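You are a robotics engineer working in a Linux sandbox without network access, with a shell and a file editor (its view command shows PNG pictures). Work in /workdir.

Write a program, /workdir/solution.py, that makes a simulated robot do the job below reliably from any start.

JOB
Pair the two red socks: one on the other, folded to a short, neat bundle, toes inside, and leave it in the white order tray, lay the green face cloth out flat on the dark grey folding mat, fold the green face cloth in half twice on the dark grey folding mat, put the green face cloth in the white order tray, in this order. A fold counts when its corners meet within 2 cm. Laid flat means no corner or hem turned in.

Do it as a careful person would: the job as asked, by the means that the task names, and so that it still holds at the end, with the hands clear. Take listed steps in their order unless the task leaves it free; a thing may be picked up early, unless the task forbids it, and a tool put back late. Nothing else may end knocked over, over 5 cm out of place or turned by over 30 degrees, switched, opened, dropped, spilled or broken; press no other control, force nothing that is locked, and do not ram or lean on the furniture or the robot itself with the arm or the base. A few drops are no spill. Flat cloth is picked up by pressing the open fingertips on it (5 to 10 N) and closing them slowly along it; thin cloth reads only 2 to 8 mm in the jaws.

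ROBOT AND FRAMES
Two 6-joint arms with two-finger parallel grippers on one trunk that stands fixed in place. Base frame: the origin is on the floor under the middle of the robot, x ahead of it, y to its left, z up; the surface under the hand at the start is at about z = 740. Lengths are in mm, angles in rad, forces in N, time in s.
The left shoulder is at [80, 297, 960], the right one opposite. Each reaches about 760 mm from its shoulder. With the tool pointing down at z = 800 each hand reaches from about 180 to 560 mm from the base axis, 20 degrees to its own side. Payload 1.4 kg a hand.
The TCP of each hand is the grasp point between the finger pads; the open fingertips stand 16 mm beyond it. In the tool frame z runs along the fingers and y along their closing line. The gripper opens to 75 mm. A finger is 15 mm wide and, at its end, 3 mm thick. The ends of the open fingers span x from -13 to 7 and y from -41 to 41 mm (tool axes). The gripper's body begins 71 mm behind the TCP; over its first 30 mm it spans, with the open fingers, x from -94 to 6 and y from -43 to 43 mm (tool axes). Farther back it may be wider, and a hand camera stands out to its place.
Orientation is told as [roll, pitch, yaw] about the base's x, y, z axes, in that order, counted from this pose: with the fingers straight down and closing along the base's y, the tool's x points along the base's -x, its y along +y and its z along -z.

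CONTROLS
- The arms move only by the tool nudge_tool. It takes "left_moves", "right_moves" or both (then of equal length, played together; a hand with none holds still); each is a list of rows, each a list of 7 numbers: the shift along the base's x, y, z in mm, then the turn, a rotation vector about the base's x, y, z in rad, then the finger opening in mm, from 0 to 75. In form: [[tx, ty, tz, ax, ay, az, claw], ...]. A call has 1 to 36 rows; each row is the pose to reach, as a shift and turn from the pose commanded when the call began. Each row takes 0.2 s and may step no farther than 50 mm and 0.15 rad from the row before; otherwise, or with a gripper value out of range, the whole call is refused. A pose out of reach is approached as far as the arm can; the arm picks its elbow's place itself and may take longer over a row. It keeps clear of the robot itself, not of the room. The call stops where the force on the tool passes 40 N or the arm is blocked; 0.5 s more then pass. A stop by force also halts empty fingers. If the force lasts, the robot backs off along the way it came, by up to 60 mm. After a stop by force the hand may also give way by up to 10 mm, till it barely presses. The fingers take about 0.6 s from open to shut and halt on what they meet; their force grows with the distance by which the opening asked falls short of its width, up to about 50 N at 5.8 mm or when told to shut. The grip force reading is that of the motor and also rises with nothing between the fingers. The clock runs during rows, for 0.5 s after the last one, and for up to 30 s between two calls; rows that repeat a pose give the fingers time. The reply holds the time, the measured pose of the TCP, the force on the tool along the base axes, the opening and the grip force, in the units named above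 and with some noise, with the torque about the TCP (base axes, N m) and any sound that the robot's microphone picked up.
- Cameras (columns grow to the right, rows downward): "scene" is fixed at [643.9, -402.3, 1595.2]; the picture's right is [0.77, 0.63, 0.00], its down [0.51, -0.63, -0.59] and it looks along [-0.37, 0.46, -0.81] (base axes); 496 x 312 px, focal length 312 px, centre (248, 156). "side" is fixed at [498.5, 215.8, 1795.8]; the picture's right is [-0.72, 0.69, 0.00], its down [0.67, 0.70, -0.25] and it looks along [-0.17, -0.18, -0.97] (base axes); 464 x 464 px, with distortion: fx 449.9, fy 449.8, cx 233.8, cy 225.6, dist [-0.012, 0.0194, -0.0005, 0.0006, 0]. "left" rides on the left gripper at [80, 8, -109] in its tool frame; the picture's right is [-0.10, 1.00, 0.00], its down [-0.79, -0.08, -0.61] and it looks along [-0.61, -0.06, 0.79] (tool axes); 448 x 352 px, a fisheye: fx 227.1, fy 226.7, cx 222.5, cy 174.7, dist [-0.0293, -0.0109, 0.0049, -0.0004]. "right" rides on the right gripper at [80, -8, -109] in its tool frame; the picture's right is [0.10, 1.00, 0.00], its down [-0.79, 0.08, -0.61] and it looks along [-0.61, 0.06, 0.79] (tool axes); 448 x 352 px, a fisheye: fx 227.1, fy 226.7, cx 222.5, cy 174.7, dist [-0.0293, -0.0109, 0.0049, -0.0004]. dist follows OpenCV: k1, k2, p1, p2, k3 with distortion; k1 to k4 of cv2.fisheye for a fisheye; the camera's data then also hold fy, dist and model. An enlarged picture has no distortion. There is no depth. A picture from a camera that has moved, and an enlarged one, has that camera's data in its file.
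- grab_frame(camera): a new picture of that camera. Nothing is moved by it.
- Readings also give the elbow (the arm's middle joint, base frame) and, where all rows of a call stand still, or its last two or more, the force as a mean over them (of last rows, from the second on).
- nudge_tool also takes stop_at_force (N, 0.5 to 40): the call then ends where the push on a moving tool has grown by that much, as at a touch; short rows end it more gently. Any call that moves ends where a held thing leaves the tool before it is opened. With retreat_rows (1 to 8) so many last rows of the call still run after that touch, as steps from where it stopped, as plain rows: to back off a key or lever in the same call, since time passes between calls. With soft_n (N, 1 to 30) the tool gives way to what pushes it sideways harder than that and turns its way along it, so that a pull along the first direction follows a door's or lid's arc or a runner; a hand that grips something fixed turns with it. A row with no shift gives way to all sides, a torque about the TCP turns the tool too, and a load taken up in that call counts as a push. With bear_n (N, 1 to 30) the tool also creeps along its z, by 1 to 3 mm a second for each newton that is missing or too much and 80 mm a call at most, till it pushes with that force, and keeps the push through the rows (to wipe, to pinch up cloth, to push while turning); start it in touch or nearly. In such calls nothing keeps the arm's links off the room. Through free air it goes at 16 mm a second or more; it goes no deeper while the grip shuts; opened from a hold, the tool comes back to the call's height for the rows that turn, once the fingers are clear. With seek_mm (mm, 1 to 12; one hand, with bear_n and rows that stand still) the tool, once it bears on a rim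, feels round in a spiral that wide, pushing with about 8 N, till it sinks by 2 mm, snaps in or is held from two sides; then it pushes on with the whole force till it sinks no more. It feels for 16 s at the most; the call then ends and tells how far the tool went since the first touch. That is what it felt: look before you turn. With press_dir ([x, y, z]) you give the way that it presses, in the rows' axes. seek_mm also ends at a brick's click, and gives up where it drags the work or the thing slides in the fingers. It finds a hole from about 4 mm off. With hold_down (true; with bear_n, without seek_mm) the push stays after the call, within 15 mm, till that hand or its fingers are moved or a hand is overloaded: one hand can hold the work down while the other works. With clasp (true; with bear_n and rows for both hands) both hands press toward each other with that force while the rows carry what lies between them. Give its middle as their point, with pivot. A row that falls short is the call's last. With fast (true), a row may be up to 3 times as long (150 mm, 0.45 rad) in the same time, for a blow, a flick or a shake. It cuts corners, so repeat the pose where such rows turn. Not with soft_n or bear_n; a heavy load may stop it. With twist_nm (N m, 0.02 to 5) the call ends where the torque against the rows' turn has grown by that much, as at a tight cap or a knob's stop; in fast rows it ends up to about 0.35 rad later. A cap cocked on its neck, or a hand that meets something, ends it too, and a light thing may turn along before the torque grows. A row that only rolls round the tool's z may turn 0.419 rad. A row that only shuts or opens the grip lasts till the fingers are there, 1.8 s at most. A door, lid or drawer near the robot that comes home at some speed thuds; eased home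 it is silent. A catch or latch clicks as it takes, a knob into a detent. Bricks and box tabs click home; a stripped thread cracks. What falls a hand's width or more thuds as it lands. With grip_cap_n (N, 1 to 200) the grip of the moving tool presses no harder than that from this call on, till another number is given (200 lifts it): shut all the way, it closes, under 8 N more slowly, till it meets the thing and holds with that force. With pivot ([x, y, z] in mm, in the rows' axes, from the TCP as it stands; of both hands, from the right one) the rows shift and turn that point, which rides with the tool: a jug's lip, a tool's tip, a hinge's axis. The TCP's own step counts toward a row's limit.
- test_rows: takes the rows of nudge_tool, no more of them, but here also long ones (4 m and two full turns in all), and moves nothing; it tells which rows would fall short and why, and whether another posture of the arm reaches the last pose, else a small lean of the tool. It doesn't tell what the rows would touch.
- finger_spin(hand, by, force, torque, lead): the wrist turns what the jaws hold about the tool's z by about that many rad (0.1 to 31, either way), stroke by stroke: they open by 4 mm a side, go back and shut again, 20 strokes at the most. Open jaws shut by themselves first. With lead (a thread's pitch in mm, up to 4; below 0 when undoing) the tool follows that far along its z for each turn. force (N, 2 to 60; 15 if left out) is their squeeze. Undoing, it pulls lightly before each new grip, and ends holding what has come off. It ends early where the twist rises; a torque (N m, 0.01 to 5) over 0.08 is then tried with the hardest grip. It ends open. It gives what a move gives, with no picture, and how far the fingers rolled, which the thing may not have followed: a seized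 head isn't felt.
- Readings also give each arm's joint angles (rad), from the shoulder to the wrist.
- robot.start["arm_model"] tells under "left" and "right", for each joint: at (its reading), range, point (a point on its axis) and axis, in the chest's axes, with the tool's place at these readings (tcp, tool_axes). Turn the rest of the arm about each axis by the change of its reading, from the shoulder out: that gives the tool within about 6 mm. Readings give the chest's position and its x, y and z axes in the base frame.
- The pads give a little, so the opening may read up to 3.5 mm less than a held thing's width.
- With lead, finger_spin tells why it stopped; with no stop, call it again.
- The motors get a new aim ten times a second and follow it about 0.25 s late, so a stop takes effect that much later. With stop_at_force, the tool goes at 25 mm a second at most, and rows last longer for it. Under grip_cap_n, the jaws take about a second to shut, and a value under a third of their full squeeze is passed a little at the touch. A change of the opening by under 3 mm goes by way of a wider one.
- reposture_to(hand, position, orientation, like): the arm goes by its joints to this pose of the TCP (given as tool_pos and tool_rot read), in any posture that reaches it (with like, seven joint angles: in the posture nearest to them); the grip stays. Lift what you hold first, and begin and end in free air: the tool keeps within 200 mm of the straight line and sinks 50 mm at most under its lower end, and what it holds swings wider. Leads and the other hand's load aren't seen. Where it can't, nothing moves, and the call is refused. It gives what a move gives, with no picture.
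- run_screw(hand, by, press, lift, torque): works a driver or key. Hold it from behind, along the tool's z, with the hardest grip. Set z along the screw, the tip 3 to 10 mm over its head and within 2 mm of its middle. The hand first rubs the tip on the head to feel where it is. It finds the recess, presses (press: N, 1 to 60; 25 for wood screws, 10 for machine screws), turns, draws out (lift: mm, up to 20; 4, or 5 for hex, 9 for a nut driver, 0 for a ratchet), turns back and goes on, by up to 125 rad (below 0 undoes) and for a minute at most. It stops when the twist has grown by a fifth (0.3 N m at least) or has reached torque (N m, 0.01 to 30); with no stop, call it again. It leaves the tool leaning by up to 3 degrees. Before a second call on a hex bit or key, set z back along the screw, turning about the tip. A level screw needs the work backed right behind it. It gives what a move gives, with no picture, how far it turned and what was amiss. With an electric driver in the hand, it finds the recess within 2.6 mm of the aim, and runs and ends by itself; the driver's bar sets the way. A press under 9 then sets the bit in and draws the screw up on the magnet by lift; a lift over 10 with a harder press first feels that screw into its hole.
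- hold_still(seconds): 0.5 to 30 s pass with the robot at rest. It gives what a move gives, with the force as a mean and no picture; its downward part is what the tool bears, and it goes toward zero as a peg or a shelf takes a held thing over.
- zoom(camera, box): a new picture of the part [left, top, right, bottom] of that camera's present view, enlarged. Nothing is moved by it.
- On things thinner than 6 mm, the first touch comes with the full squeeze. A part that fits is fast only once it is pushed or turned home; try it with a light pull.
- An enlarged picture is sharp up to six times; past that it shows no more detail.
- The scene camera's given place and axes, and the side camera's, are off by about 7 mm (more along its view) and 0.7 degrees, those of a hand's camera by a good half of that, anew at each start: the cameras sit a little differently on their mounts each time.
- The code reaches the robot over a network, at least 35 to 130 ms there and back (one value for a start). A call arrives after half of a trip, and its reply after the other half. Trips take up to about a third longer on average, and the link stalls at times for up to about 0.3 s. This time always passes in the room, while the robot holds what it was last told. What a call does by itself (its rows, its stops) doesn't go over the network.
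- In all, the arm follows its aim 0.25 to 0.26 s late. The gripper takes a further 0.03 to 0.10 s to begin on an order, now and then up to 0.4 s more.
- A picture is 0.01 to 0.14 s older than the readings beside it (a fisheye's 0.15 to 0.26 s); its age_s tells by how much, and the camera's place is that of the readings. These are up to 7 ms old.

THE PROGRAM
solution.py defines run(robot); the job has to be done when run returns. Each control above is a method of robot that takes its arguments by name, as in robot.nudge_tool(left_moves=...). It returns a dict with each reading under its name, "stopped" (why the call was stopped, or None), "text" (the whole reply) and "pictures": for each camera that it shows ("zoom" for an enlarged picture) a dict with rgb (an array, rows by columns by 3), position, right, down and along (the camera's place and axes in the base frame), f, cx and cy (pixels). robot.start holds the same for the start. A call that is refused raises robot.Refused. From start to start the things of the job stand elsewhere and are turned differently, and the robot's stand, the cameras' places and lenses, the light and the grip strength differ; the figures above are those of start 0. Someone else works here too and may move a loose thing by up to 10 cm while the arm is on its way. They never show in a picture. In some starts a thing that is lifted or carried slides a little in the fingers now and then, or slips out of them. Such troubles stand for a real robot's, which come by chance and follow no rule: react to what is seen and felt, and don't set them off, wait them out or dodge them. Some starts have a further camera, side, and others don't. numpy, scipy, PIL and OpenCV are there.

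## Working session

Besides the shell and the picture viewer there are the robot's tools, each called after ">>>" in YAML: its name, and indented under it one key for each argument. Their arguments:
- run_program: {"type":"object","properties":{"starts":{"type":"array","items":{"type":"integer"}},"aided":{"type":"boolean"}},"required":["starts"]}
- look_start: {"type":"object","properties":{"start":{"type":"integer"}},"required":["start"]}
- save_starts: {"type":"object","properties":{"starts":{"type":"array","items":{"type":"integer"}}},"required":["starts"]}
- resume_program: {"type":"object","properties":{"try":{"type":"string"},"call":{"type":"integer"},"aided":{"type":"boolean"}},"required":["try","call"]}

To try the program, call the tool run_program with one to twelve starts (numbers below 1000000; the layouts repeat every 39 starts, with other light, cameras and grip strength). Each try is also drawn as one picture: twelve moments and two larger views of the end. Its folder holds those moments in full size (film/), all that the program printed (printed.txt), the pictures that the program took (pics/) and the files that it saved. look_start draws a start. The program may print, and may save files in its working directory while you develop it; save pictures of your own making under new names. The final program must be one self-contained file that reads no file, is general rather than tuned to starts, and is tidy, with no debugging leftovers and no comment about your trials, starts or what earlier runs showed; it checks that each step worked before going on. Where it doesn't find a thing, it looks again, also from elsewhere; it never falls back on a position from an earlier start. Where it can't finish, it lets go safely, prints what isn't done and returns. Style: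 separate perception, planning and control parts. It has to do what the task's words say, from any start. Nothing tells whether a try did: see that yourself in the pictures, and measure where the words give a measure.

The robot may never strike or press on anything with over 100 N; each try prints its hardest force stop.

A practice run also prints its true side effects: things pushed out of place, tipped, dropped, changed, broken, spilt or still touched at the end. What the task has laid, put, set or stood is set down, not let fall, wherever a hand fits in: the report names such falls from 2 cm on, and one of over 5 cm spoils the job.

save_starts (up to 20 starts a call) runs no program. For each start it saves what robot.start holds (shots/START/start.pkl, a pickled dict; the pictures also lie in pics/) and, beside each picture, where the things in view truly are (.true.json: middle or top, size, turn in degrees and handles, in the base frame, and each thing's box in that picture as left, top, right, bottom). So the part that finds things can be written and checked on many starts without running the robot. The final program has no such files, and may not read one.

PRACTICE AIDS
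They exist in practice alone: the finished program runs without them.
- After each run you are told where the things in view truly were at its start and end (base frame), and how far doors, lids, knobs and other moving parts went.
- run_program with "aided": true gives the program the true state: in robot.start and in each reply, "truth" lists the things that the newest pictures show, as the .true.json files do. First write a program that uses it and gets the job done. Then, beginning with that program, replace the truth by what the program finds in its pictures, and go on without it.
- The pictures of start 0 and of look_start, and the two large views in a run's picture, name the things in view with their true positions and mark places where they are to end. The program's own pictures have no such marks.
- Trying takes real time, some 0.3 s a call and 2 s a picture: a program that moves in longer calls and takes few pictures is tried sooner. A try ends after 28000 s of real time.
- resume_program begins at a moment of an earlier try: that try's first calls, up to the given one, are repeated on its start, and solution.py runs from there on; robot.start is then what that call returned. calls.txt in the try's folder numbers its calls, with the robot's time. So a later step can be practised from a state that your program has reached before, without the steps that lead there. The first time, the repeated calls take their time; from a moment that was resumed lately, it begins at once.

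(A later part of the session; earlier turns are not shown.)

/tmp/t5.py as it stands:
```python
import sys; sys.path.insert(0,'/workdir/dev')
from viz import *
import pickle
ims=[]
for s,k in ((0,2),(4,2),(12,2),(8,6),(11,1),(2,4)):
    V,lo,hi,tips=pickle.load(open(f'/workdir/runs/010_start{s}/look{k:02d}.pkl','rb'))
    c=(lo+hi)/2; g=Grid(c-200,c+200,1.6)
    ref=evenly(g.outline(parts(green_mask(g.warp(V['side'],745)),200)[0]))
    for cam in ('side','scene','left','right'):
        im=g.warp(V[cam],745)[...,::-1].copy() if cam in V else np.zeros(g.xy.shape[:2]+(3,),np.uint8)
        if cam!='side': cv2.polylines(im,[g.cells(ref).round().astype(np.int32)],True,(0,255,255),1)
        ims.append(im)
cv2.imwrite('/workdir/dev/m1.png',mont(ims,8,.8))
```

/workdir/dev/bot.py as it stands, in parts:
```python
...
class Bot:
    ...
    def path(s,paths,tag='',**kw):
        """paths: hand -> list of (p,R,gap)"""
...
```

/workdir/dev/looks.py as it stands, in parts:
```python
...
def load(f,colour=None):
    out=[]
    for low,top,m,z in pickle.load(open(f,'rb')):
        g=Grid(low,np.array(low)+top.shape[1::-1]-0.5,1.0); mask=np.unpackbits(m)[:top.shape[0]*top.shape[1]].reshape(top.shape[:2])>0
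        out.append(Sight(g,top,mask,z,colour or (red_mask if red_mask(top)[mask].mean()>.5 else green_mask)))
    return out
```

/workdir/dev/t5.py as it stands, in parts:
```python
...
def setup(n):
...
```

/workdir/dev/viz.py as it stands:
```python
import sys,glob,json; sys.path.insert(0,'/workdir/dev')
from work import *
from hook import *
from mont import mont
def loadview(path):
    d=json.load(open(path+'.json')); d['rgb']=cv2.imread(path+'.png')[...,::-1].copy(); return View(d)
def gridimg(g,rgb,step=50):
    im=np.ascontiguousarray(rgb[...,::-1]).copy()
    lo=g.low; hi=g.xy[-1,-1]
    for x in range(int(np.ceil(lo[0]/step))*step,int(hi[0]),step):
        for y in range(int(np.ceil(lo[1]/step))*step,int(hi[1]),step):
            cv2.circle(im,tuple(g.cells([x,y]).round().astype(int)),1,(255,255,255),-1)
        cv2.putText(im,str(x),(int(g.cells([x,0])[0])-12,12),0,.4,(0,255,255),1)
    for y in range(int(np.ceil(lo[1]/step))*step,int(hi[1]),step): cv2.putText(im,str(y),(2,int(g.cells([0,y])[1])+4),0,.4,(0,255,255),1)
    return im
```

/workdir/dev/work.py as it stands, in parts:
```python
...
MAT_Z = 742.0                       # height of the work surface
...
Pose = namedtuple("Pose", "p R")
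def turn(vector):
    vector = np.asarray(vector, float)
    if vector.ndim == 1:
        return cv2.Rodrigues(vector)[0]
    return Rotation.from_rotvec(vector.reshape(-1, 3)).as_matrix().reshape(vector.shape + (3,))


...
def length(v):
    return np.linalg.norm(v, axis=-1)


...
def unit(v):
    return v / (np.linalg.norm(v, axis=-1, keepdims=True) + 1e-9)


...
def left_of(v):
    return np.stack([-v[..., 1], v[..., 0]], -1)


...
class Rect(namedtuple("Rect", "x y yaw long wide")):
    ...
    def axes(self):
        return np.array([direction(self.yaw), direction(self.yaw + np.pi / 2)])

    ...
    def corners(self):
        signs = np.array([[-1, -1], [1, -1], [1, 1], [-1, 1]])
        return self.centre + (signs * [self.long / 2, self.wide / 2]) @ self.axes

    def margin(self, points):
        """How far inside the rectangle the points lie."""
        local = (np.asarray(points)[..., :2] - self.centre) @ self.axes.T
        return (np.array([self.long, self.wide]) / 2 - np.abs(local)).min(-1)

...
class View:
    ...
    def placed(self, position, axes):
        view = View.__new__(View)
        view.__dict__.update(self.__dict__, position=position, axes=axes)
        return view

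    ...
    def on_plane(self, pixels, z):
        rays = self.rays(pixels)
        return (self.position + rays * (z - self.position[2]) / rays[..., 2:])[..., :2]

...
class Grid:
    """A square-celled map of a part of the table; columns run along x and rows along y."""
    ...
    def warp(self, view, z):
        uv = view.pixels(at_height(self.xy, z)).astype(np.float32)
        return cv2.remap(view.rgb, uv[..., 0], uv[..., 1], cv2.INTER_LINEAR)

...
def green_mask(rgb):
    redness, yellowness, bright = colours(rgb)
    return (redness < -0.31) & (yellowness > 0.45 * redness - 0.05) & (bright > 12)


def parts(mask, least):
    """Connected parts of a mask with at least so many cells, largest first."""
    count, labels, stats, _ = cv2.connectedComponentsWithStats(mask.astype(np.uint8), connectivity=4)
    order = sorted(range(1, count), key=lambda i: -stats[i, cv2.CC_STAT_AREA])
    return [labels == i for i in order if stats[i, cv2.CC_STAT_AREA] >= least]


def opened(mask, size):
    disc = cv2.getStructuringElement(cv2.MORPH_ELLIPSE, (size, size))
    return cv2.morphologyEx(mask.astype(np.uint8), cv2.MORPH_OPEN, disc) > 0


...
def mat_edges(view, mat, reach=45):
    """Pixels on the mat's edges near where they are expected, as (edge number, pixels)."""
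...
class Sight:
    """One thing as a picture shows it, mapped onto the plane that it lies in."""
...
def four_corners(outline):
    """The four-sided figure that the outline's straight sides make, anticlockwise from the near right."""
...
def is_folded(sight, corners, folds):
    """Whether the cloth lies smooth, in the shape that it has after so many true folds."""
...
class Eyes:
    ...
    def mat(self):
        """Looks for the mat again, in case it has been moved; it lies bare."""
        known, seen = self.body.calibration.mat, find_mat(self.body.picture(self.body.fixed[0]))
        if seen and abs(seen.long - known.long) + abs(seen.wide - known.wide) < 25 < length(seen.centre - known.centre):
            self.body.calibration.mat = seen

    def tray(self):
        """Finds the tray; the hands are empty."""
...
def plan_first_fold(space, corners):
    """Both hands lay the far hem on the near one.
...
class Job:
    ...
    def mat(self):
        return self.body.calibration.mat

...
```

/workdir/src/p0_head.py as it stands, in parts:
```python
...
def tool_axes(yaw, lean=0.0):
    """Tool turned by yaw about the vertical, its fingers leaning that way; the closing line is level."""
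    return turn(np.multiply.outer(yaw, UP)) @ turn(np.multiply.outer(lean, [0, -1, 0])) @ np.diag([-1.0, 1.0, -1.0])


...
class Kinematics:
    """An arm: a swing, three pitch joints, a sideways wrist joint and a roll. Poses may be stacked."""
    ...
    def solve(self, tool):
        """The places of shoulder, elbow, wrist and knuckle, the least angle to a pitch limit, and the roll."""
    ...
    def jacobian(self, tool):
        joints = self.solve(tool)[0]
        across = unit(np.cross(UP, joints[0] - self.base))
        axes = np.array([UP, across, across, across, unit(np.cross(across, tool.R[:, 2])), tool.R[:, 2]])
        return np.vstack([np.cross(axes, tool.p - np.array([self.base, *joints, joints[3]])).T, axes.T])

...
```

View /workdir/dev/m1.png

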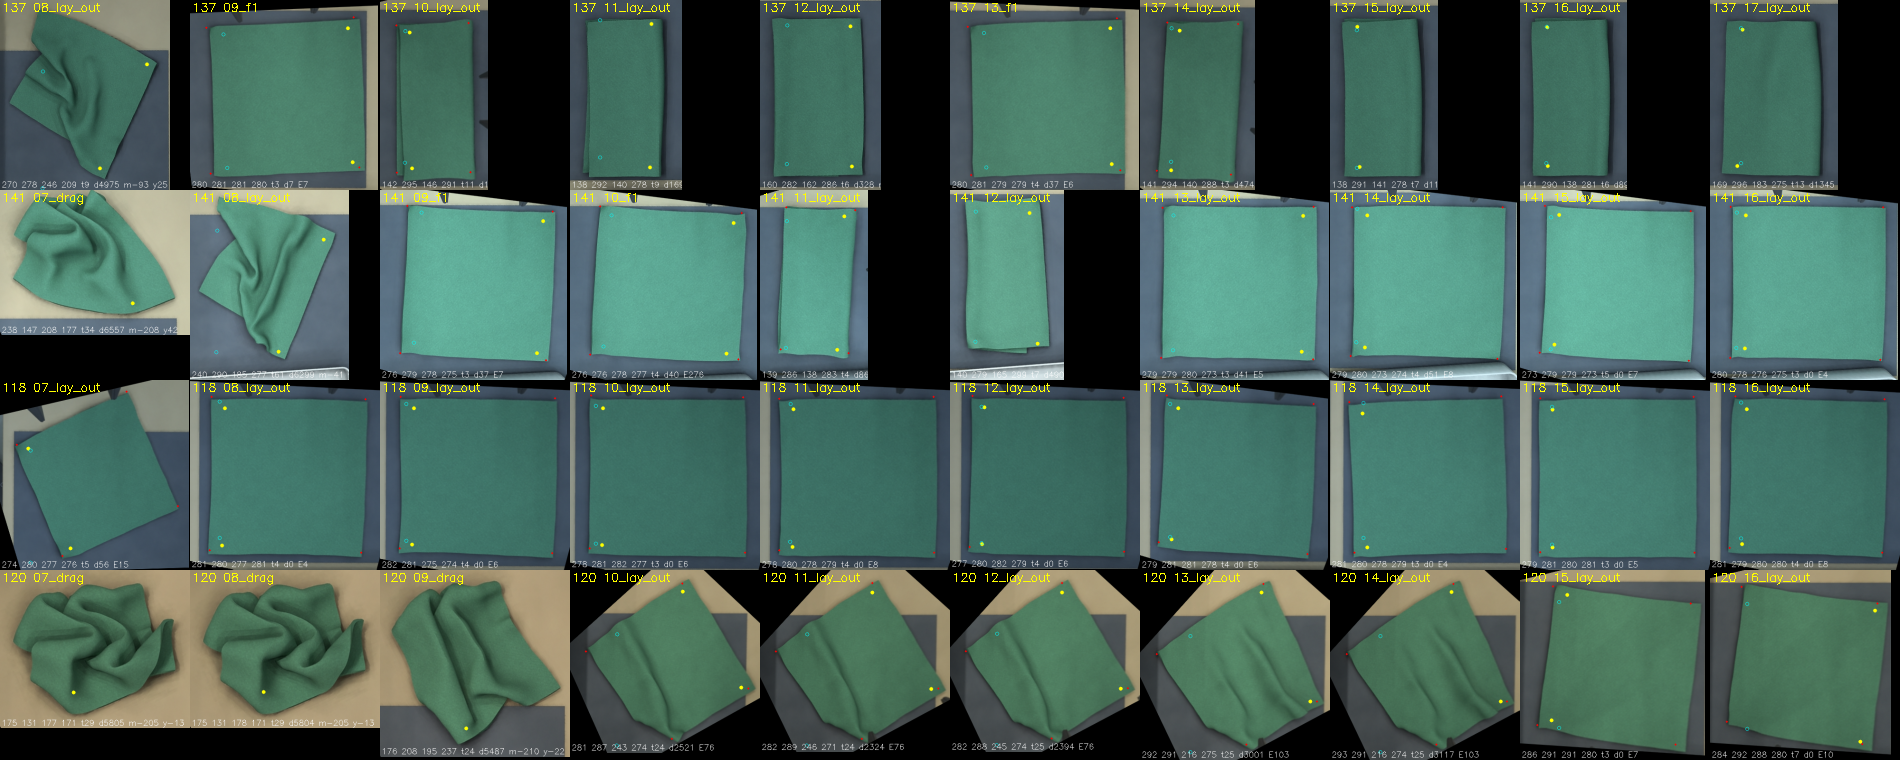

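```bash
cd /workdir && cat > dev/t6.py <<'E'
import sys; sys.path.insert(0,'/workdir/dev')
from work import *
import pickle,glob
np.set_printoptions(precision=0,suppress=True,linewidth=200)
def register(view,mat):
    edges=mat_edges(view,mat,30); corners=mat.corners
    def moved(x,v=view): return v.placed(v.position+5*x[:3],v.axes@turn(0.012*x[3:]))
    def misses(x):
        out=[x]
        for number,pixels in edges:
            off=(moved(x).on_plane(pixels,MAT_Z)-corners[number])@left_of(unit(corners[(number+1)%4]-corners[number]))
            out.append(off/np.sqrt(0.3*len(off)))
        return np.concatenate(out)
    x=least_squares(misses,np.zeros(6),loss='soft_l1').x
    return (lambda v:moved(x,v)),[(n,len(p)) for n,p in edges],x
def sight(d,view):
    g=Grid(d['grid'][0],d['grid'][1]+.5,1.); top=g.warp(view,d['z']); return Sight(g,top,parts(opened(green_mask(top),3),3000)[0],d['z'],green_mask)
if __name__=='__main__':
  for s in sorted(glob.glob('/workdir/runs/023_*')):
    k=0
    for f in sorted(glob.glob(s+'/above*.pkl')):
        d=pickle.load(open(f,'rb')); t=d['truth'][:,:2]
        q0=four_corners(sight(d,d['zoom']).outline); side=length(q0-np.roll(q0,1,0))
        flat=side.min()>260; half=side.min()<150
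        if not(flat or half) or k>=3: continue
        k+=1
        fix,e,x=register(d['plain'],d['mat']); q1=four_corners(sight(d,fix(d['zoom'])).outline)
        print(s[-3:],'flat' if flat else 'half',q0.mean(0)-t.mean(0),'>',q1.mean(0)-t.mean(0),side,length(q1-np.roll(q1,1,0)),e,'m',round(d['mat'].margin(q0).min()),round(d['mat'].margin(q1).min()))
E
python dev/t6.py
```

```text
118 flat [-0.  4.] > [-3.  3.] [276. 274. 280. 277.] [276. 274. 280. 277.] [(0, 35), (1, 78), (3, 79)] m -88 -89
118 flat [2. 4.] > [-1.  1.] [281. 281. 280. 277.] [280. 281. 280. 276.] [(0, 80), (1, 80), (2, 95), (3, 80)] m 9 13
118 flat [3. 5.] > [-0.  1.] [274. 282. 281. 275.] [274. 283. 281. 274.] [(0, 81), (1, 80), (2, 84), (3, 80)] m 12 15
120 flat [11.  7.] > [-2.  2.] [280. 286. 291. 291.] [278. 281. 285. 285.] [(0, 66), (1, 80), (2, 90)] m -7 3
120 flat [11.  7.] > [-2.  3.] [280. 284. 292. 288.] [278. 278. 286. 282.] [(0, 89), (1, 81), (2, 88)] m -6 4
120 flat [11.  7.] > [-2.  3.] [280. 284. 292. 288.] [278. 278. 286. 282.] [(0, 90), (1, 80), (2, 90)] m -5 4
121 flat [ 4. -3.] > [-2.  4.] [278. 278. 280. 281.] [274. 274. 277. 279.] [(0, 54), (1, 74), (2, 61), (3, 79)] m -12 -3
121 flat [ 3. -4.] > [-2.  3.] [280. 282. 280. 281.] [277. 279. 277. 279.] [(0, 95), (1, 74), (2, 64), (3, 79)] m 6 15
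121 half [-4. -5.] > [ 0. -1.] [289. 140. 290. 141.] [287. 139. 288. 140.] [(0, 66), (1, 31), (2, 64)] m -6 0
129 flat [ 6. -3.] > [3. 1.] [278. 279. 280. 281.] [276. 278. 279. 280.] [(0, 95), (1, 79), (2, 83), (3, 80)] m 10 14
129 half [ 1. -2.] > [1. 0.] [289. 152. 291. 147.] [284. 151. 288. 144.] [(0, 75), (1, 33), (2, 93), (3, 80)] m 7 11
129 flat [ 7. -5.] > [ 5. -2.] [275. 279. 280. 275.] [273. 278. 279. 273.] [(0, 87), (1, 80), (2, 84), (3, 80)] m 15 19
132 flat [ 2. -5.] > [-3. -2.] [282. 285. 283. 284.] [282. 284. 282. 283.] [(0, 59), (1, 80), (2, 82), (3, 80)] m 13 16
132 half [-6. -5.] > [-2. -2.] [288. 141. 295. 142.] [287. 140. 294. 142.] [(0, 82), (1, 33), (2, 69)] m 0 3
137 flat [10.  3.] > [6. 0.] [280. 280. 281. 281.] [281. 281. 281. 282.] [(0, 86), (1, 52), (2, 95), (3, 81)] m -2 1
137 half [4. 5.] > [6. 3.] [291. 142. 295. 146.] [289. 142. 294. 146.] [(0, 81), (1, 30), (2, 94)] m 8 11
137 flat [8. 1.] > [ 4. -2.] [279. 280. 281. 279.] [280. 281. 282. 280.] [(0, 86), (1, 15), (2, 95), (3, 80)] m -3 0
138 flat [0. 9.] > [1. 4.] [280. 273. 282. 281.] [280. 273. 282. 280.] [(0, 79), (1, 49), (2, 45), (3, 81)] m -2 -3
138 flat [0. 9.] > [1. 4.] [280. 272. 282. 280.] [280. 273. 282. 280.] [(0, 79), (1, 47), (2, 48), (3, 81)] m -2 -3
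139 flat [-3. -5.] > [-8.  0.] [277. 280. 280. 277.] [276. 278. 278. 275.] [(0, 94), (1, 79), (2, 38), (3, 65)] m 1 -3
139 flat [-2. -6.] > [-8.  1.] [277. 280. 280. 277.] [275. 277. 278. 275.] [(0, 94), (1, 79), (2, 33), (3, 64)] m 2 -3
139 flat [-2. -6.] > [-7.  1.] [278. 279. 280. 275.] [275. 276. 278. 274.] [(0, 85), (1, 78), (2, 47), (3, 79)] m 0 9
141 flat [4. 2.] > [-1.  3.] [275. 276. 279. 278.] [276. 276. 279. 278.] [(0, 72), (1, 81), (3, 78)] m 3 3
141 flat [2. 3.] > [-3.  3.] [277. 276. 276. 278.] [278. 275. 276. 278.] [(0, 69), (1, 81), (3, 76)] m 0 0
141 half [-3.  4.] > [-3.  1.] [283. 139. 286. 138.] [284. 140. 287. 138.] [(0, 48), (1, 33)] m 4 1
149 flat [ 6. -8.] > [ 7. -2.] [283. 281. 282. 276.] [283. 281. 282. 277.] [(0, 53), (2, 89), (3, 80)] m 1 0
149 half [ 1. -4.] > [ 5. -2.] [285. 159. 299. 149.] [283. 157. 297. 149.] [(0, 97), (1, 31), (2, 28)] m 6 9
149 flat [ 6. -7.] > [ 6. -1.] [280. 282. 282. 278.] [281. 283. 283. 279.] [(0, 48), (1, 80), (2, 97), (3, 79)] m 11 11
155 flat [-4. -4.] > [-9. -0.] [282. 282. 281. 283.] [281. 279. 278. 281.] [(0, 28), (1, 76), (2, 86)] m -5 1
155 flat [-4. -3.] > [-10.   1.] [281. 282. 281. 283.] [280. 279. 279. 281.] [(0, 27), (1, 30), (2, 91), (3, 77)] m -4 4
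155 half [-11.  -6.] > [-9. -2.] [279. 142. 299. 141.] [276. 141. 298. 141.] [(0, 81), (1, 33), (2, 78)] m -4 0
```

```bash
cd /workdir && for s in 120 137 138 155 129 149 132; do echo "--- $s"; grep -E -B2 "SETBACK.*(force|reach|blocked|held)" runs/023_start$s/log.txt | grep -vE "^--|SETBACK|^close_in|^drift" | cut -c1-330 | sed 's/out of reach,//g; s/the commanded pose is now.*//' | head -8; done
```

```text
--- 120
#105 [133|792] nudge  L2 [ 355.7 -150.3  743.9] Fz=7.8 g=32.5/0
#106 [136|798] nudge {'grip_cap_n': 200} L7 [ 368.1 -167.7  761.6] Fz=-1.8 g=3.8/8 STOP stopped in row 7 (left hand): the force on the tool passed its limit at 40 N (the readings
== DO lay_out -2.0 l[547.7  75.8]y-135l-16>[272.5 203.7]y-80 r[ 418.  -136.6]y55l20>[273.  -42.3]y80 edges l[568.5  63.8]>[248.5 203.6] r[ 438.4 -149.3]>[249.  -42.4]
#137 [182|881] nudge  L23 [583.9  46.9 882.9] Fz=-1.7 g=33.8/0 R23 [ 426.3 -151.   862.2] Fz=-2.0 g=32.9/0 !left hand  : row 20 (row 20: joint 4 at its end (1 is at the shoulder); short by 11.0 mm and 0.035 rad)
--- 137
#11 [13|20] nudge  L2 [325.3  58.3 742.5] Fz=7.6 g=29.0/0 R2 [ 203.4 -171.   749.2] Fz=16.9 g=29.2/0
#12 [14|24] nudge {'grip_cap_n': 200} L7 [324.9  60.5 742.7] Fz=1.6 g=21.0/1 R7 [ 200.3 -171.7  749.2] Fz=0.6 g=20.3/0 STOP stopped in row 2 (right hand): the force on the tool passed its limit at 40 N (the reading
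--- 138
#181 [245|988] nudge  L17 [544.7  32.6 833.5] Fz=0.5 g=33.4/0
#182 [248|990] nudge  R17 [ 507.7 -184.9  856.3] Fz=-0.4 g=32.4/0 STOP stopped in row 15 (left hand): the force on the tool passed its limit at 40 N (the reading
TRUE ['lay_out'] [ 256. -178.  750.  530. -204.  745.  547.   74.  748.  274.   39.  753.]
#241 [332|1141] nudge  R17 [ 316.7 -284.  1036.7] Fz=0.0 g=39.6/0 !right hand : row 9 (row 9: joint 4 at its end (1 is at the shoulder); short by 19.0 mm and 0.087 rad)
#281 [390|1226] nudge  L1 [271.9  67.7 755. ] Fz=-2.7 g=1.6/54 R1 [ 277.6 -202.5  757.4] Fz=3.8 g=3.7/52
#282 [391|1230] nudge  L17 [277.   55.3 759.8] Fz=-3.7 g=1.6/54 R17 [ 354.4 -209.9  746.8] Fz=5.5 g=3.7/51 !right hand : row 5 (row 5: joint 4 at its end (1 is at the shoulder); short by 22.0 mm and 0.14 rad)
#369 [508|1382] nudge  L2 [536.7  45.5 736. ] Fz=6.6 g=32.4/0 R2 [ 522.8 -214.4  741.1] Fz=7.7 g=33.2/0
#370 [510|1386] nudge {'grip_cap_n': 200} L7 [537.9  48.8 737.5] Fz=0.8 g=0.2/41 R7 [ 512.4 -218.9  745.1] Fz=2.1 g=2.4/54 STOP stopped in row 7 (left hand): the held thing left the tool; 
--- 155
#34 [46|162] nudge  L3 [292.9 233.1 764. ] Fz=-4.1 g=1.8/51 R3 [206.2  30.5 765. ] Fz=-6.5 g=1.4/51
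#35 [47|182] nudge  L18 [329.3 227.9 831. ] Fz=-2.0 g=1.8/52 R18 [235.2  10.6 836.5] Fz=1.8 g=0.0/40 STOP stopped in row 5 (right hand): the held thing left the tool; 
#437 [616|1640] nudge  L15 [265.9 254.1 769.6] Fz=2.9 g=2.3/51 R15 [250.4  13.8 766.6] Fz=3.0 g=2.4/51
#438 [618|1645] nudge  L17 [367.8 247.8 757.5] Fz=1.8 g=2.3/51 R17 [255.4  25.4 766.9] Fz=1.5 g=2.4/51 !left hand  : row 5 (row 5: joint 4 at its end (1 is at the shoulder); short by 18.0 mm and 0.122 rad)
--- 129
#87 [112|702] nudge  L3 [563.2 -53.3 744.3] Fz=8.0 g=32.7/0
#88 [115|706] nudge {'grip_cap_n': 200} L7 [571.  -68.7 743.6] Fz=7.1 g=5.4/10 !left hand  : row 6 (row 6: the arm is stretched; short by 4.0 mm and 0.0 rad)
#297 [404|1240] nudge {'grip_cap_n': 45} L3 [588.2 249.  743.9] Fz=2.3 g=2.1/55 R3 [600.2  12.6 744.7] Fz=0.0 g=0.2/39
#298 [405|1243] nudge  L3 [589.5 247.3 775. ] Fz=0.6 g=2.0/56 R3 [600.9  15.8 778.2] Fz=0.9 g=0.2/40 STOP stopped in row 3 (right hand): the held thing left the tool; 
--- 149
#193 [274|1228] nudge  L1 [280.9 201.2 756.4] Fz=3.8 g=2.5/54 R1 [280.9 -60.7 757.6] Fz=-2.6 g=3.4/48
#194 [276|1233] nudge  L17 [352.4 205.9 750.2] Fz=5.8 g=2.5/54 R17 [286.8 -49.5 762.5] Fz=-3.7 g=3.4/48 !left hand  : row 4 (row 4: joint 4 at its end (1 is at the shoulder); short by 14.0 mm and 0.087 rad)
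--- 132
#133 [177|731] nudge  L8 [ 679.6  204.6 1037. ] Fz=0.3 g=1.5/57 R8 [ 674.6  -67.1 1034.9] Fz=-3.5 g=2.3/57
#134 [179|735] nudge  L17 [558.6 210.7 933.6] Fz=1.1 g=0.0/44 R17 [563.  -66.6 933.6] Fz=0.7 g=2.3/57 STOP stopped in row 7 (left hand): the held thing left the tool; 
```

```bash
cd /workdir && cat > /tmp/a.py <<'E'
import sys; sys.path.insert(0,'/workdir/dev')
from t5 import *
from t6 import register,sight
np.set_printoptions(precision=2,suppress=True,linewidth=200)
st=pickle.load(open('/workdir/shots/3/start.pkl','rb')); print(np.array(st['arm_model']['left']['range']).round(2).tolist())
def show(n,calls,hand):
    ch=Kinematics(pickle.load(open(f'/workdir/shots/{n%39}/start.pkl','rb'))['arm_model'][hand],np.array([0,0,960.]))
    for k,name,kw,r in pickle.load(open(f'/workdir/runs/023_start{n}/rec.pkl','rb')):
        if k in calls:
            tool=Pose(np.array(r[hand+'_tool_pos']),Rotation.from_euler('xyz',r[hand+'_tool_rot']).as_matrix()@tool_axes(0))
            j,sl,roll=ch.solve(tool); sv=np.linalg.svd(ch.jacobian(tool)/np.array([300,300,300,1,1,1])[:,None])[1][-1]
            print(n,k,hand,np.array(r[hand+'_joint angles']),'slack %.2f sv %.3f'%(sl,sv),'F',r[hand+'_contact_force'])
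show(120,(105,106,137),'left'); show(137,(10,11,12),'right'); show(138,(181,182),'left'); show(138,(182,241,281),'right'); show(129,(87,88),'left')
for n,f in ((118,9),(141,14),(132,17)):
    d=pickle.load(open(f'/workdir/runs/023_start{n}/above{f:02d}.pkl','rb')); sp=setup(n%39)[0]; sp.tray=d['tray']
    fix=register(d['plain'],d['mat'])[0]
    for v in (d['zoom'],fix(d['zoom'])):
        x=sight(d,v); q=four_corners(x.outline); P=plan_first_fold(sp,q); print(n,q.round().ravel(),is_folded(x,q,0),round(P.cost,1),round(sp.tray.margin(q).max()),round(d['mat'].margin(q).min()))
E
python /tmp/a.py; grep -B1 -A1 "^#181 " runs/023_start138/log.txt | cut -c1-220 | head -1
```

```text
[[-2.58, 3.02], [-1.54, 2.06], [0.0, 0.0], [0.03, 3.05], [-1.54, 1.54], [0.03, 3.11], [-2.06, 2.06]]
120 105 left [0.96 1.26 0.   0.67 0.93 1.6  0.55] slack 0.23 sv 0.111 F [-6.4, 9.5, 7.8]
120 106 left [0.97 1.33 0.   0.46 1.02 1.65 0.58] slack 0.02 sv 0.060 F [-13.4, 20.4, -1.8]
120 137 left [ 0.61  1.22  0.    0.3   1.32  1.82 -1.65] slack -0.14 sv 0.017 F [-3.1, 3.8, -1.7]
137 10 right [0.06 0.43 0.   2.64 0.25 1.1  1.06] slack 0.42 sv 0.326 F [1.5, -7.5, 11.5]
137 11 right [0.06 0.43 0.   2.63 0.25 1.1  1.06] slack 0.42 sv 0.326 F [-0.4, -7.7, 16.9]
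137 12 right [0.06 0.44 0.   2.63 0.27 1.1  1.06] slack 0.42 sv 0.327 F [-0.4, -0.4, 0.6]
138 181 left [ 0.46  1.18  0.    0.47  1.18  1.19 -0.84] slack 0.04 sv 0.064 F [-10.2, 4.1, 0.5]
138 182 left [ 0.46  1.22  0.    0.53  1.22  1.19 -0.84] slack 0.09 sv 0.078 F [11.0, -3.6, -0.6]
138 182 right [ 0.23  0.9   0.    0.94  1.3   1.3  -1.2 ] slack 0.24 sv 0.182 F [5.5, 0.7, -0.4]
138 241 right [-0.23  0.02  0.    1.57  1.52  1.32  0.72] slack 0.01 sv 0.359 F [1.0, -1.9, 0.0]
138 281 right [ 0.55  0.06  0.    2.89 -0.3   1.55 -0.9 ] slack 0.16 sv 0.268 F [-0.9, 5.1, 3.8]
129 87 left [0.62 1.35 0.   0.57 0.74 1.75 0.47] slack 0.13 sv 0.089 F [-10.6, 7.1, 8.0]
129 88 left [0.64 1.5  0.   0.28 0.85 1.77 0.48] slack -0.18 sv 0.006 F [-0.3, 0.9, 7.1]
118 [ 330. -201.  613. -196.  606.   85.  332.   73.] True inf -26 12
118 [ 327. -204.  610. -200.  604.   81.  329.   70.] True inf -30 15
141 [ 299. -159.  578. -156.  569.  123.  296.  115.] True inf -4 13
141 [ 294. -159.  572. -157.  563.  123.  290.  116.] True inf -4 19
== DO lay_out -1.8 l[519.6  31.7]y-80l20>[272.7  54.4]y-80 r[ 518.6 -154.5]y90l16>[ 273.5 -191.6]y80 edges l[543.3  35.5]>[248.7  54.3] r[ 542.6 -153.8]>[ 249.5 -191.7]Traceback (most recent call last):
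  File "/tmp/a.py", line 15, in <module>
    d=pickle.load(open(f'/workdir/runs/023_start{n}/above{f:02d}.pkl','rb')); sp=setup(n%39)[0]; sp.tray=d['tray']
                  ~~~~^^^^^^^^^^^^^^^^^^^^^^^^^^^^^^^^^^^^^^^^^^^^^^^^^^^^^
FileNotFoundError: [Errno 2] No such file or directory: '/workdir/runs/023_start132/above17.pkl'
```

```bash
cd /workdir && python - <<'E'
import cv2,glob,numpy as np,os
R=[];c=170
for d in sorted(glob.glob('runs/023_start*')):
    T=[]
    for f in sorted(glob.glob(d+'/s[0-9][0-9]_*.png'))[1:10]:
        im=cv2.imread(f)
        if (im[...,2].astype(int)-im[...,1]>30).mean()<0.06: break
        k=c/max(im.shape[:2]); im=cv2.resize(im,None,fx=k,fy=k,interpolation=cv2.INTER_AREA); t=np.zeros((c,c,3),np.uint8); t[:im.shape[0],:im.shape[1]]=im[:c,:c]
        cv2.putText(t,d[-3:]+' '+os.path.basename(f)[1:-4],(2,11),0,.4,(0,255,255),1); T.append(t)
    R+=T
R+=[R[0]*0]*(-len(R)%10)
cv2.imwrite('dev/m1.png',np.vstack([np.hstack(R[i:i+10]) for i in range(0,len(R),10)]))
E
```

```text
(no output)
```

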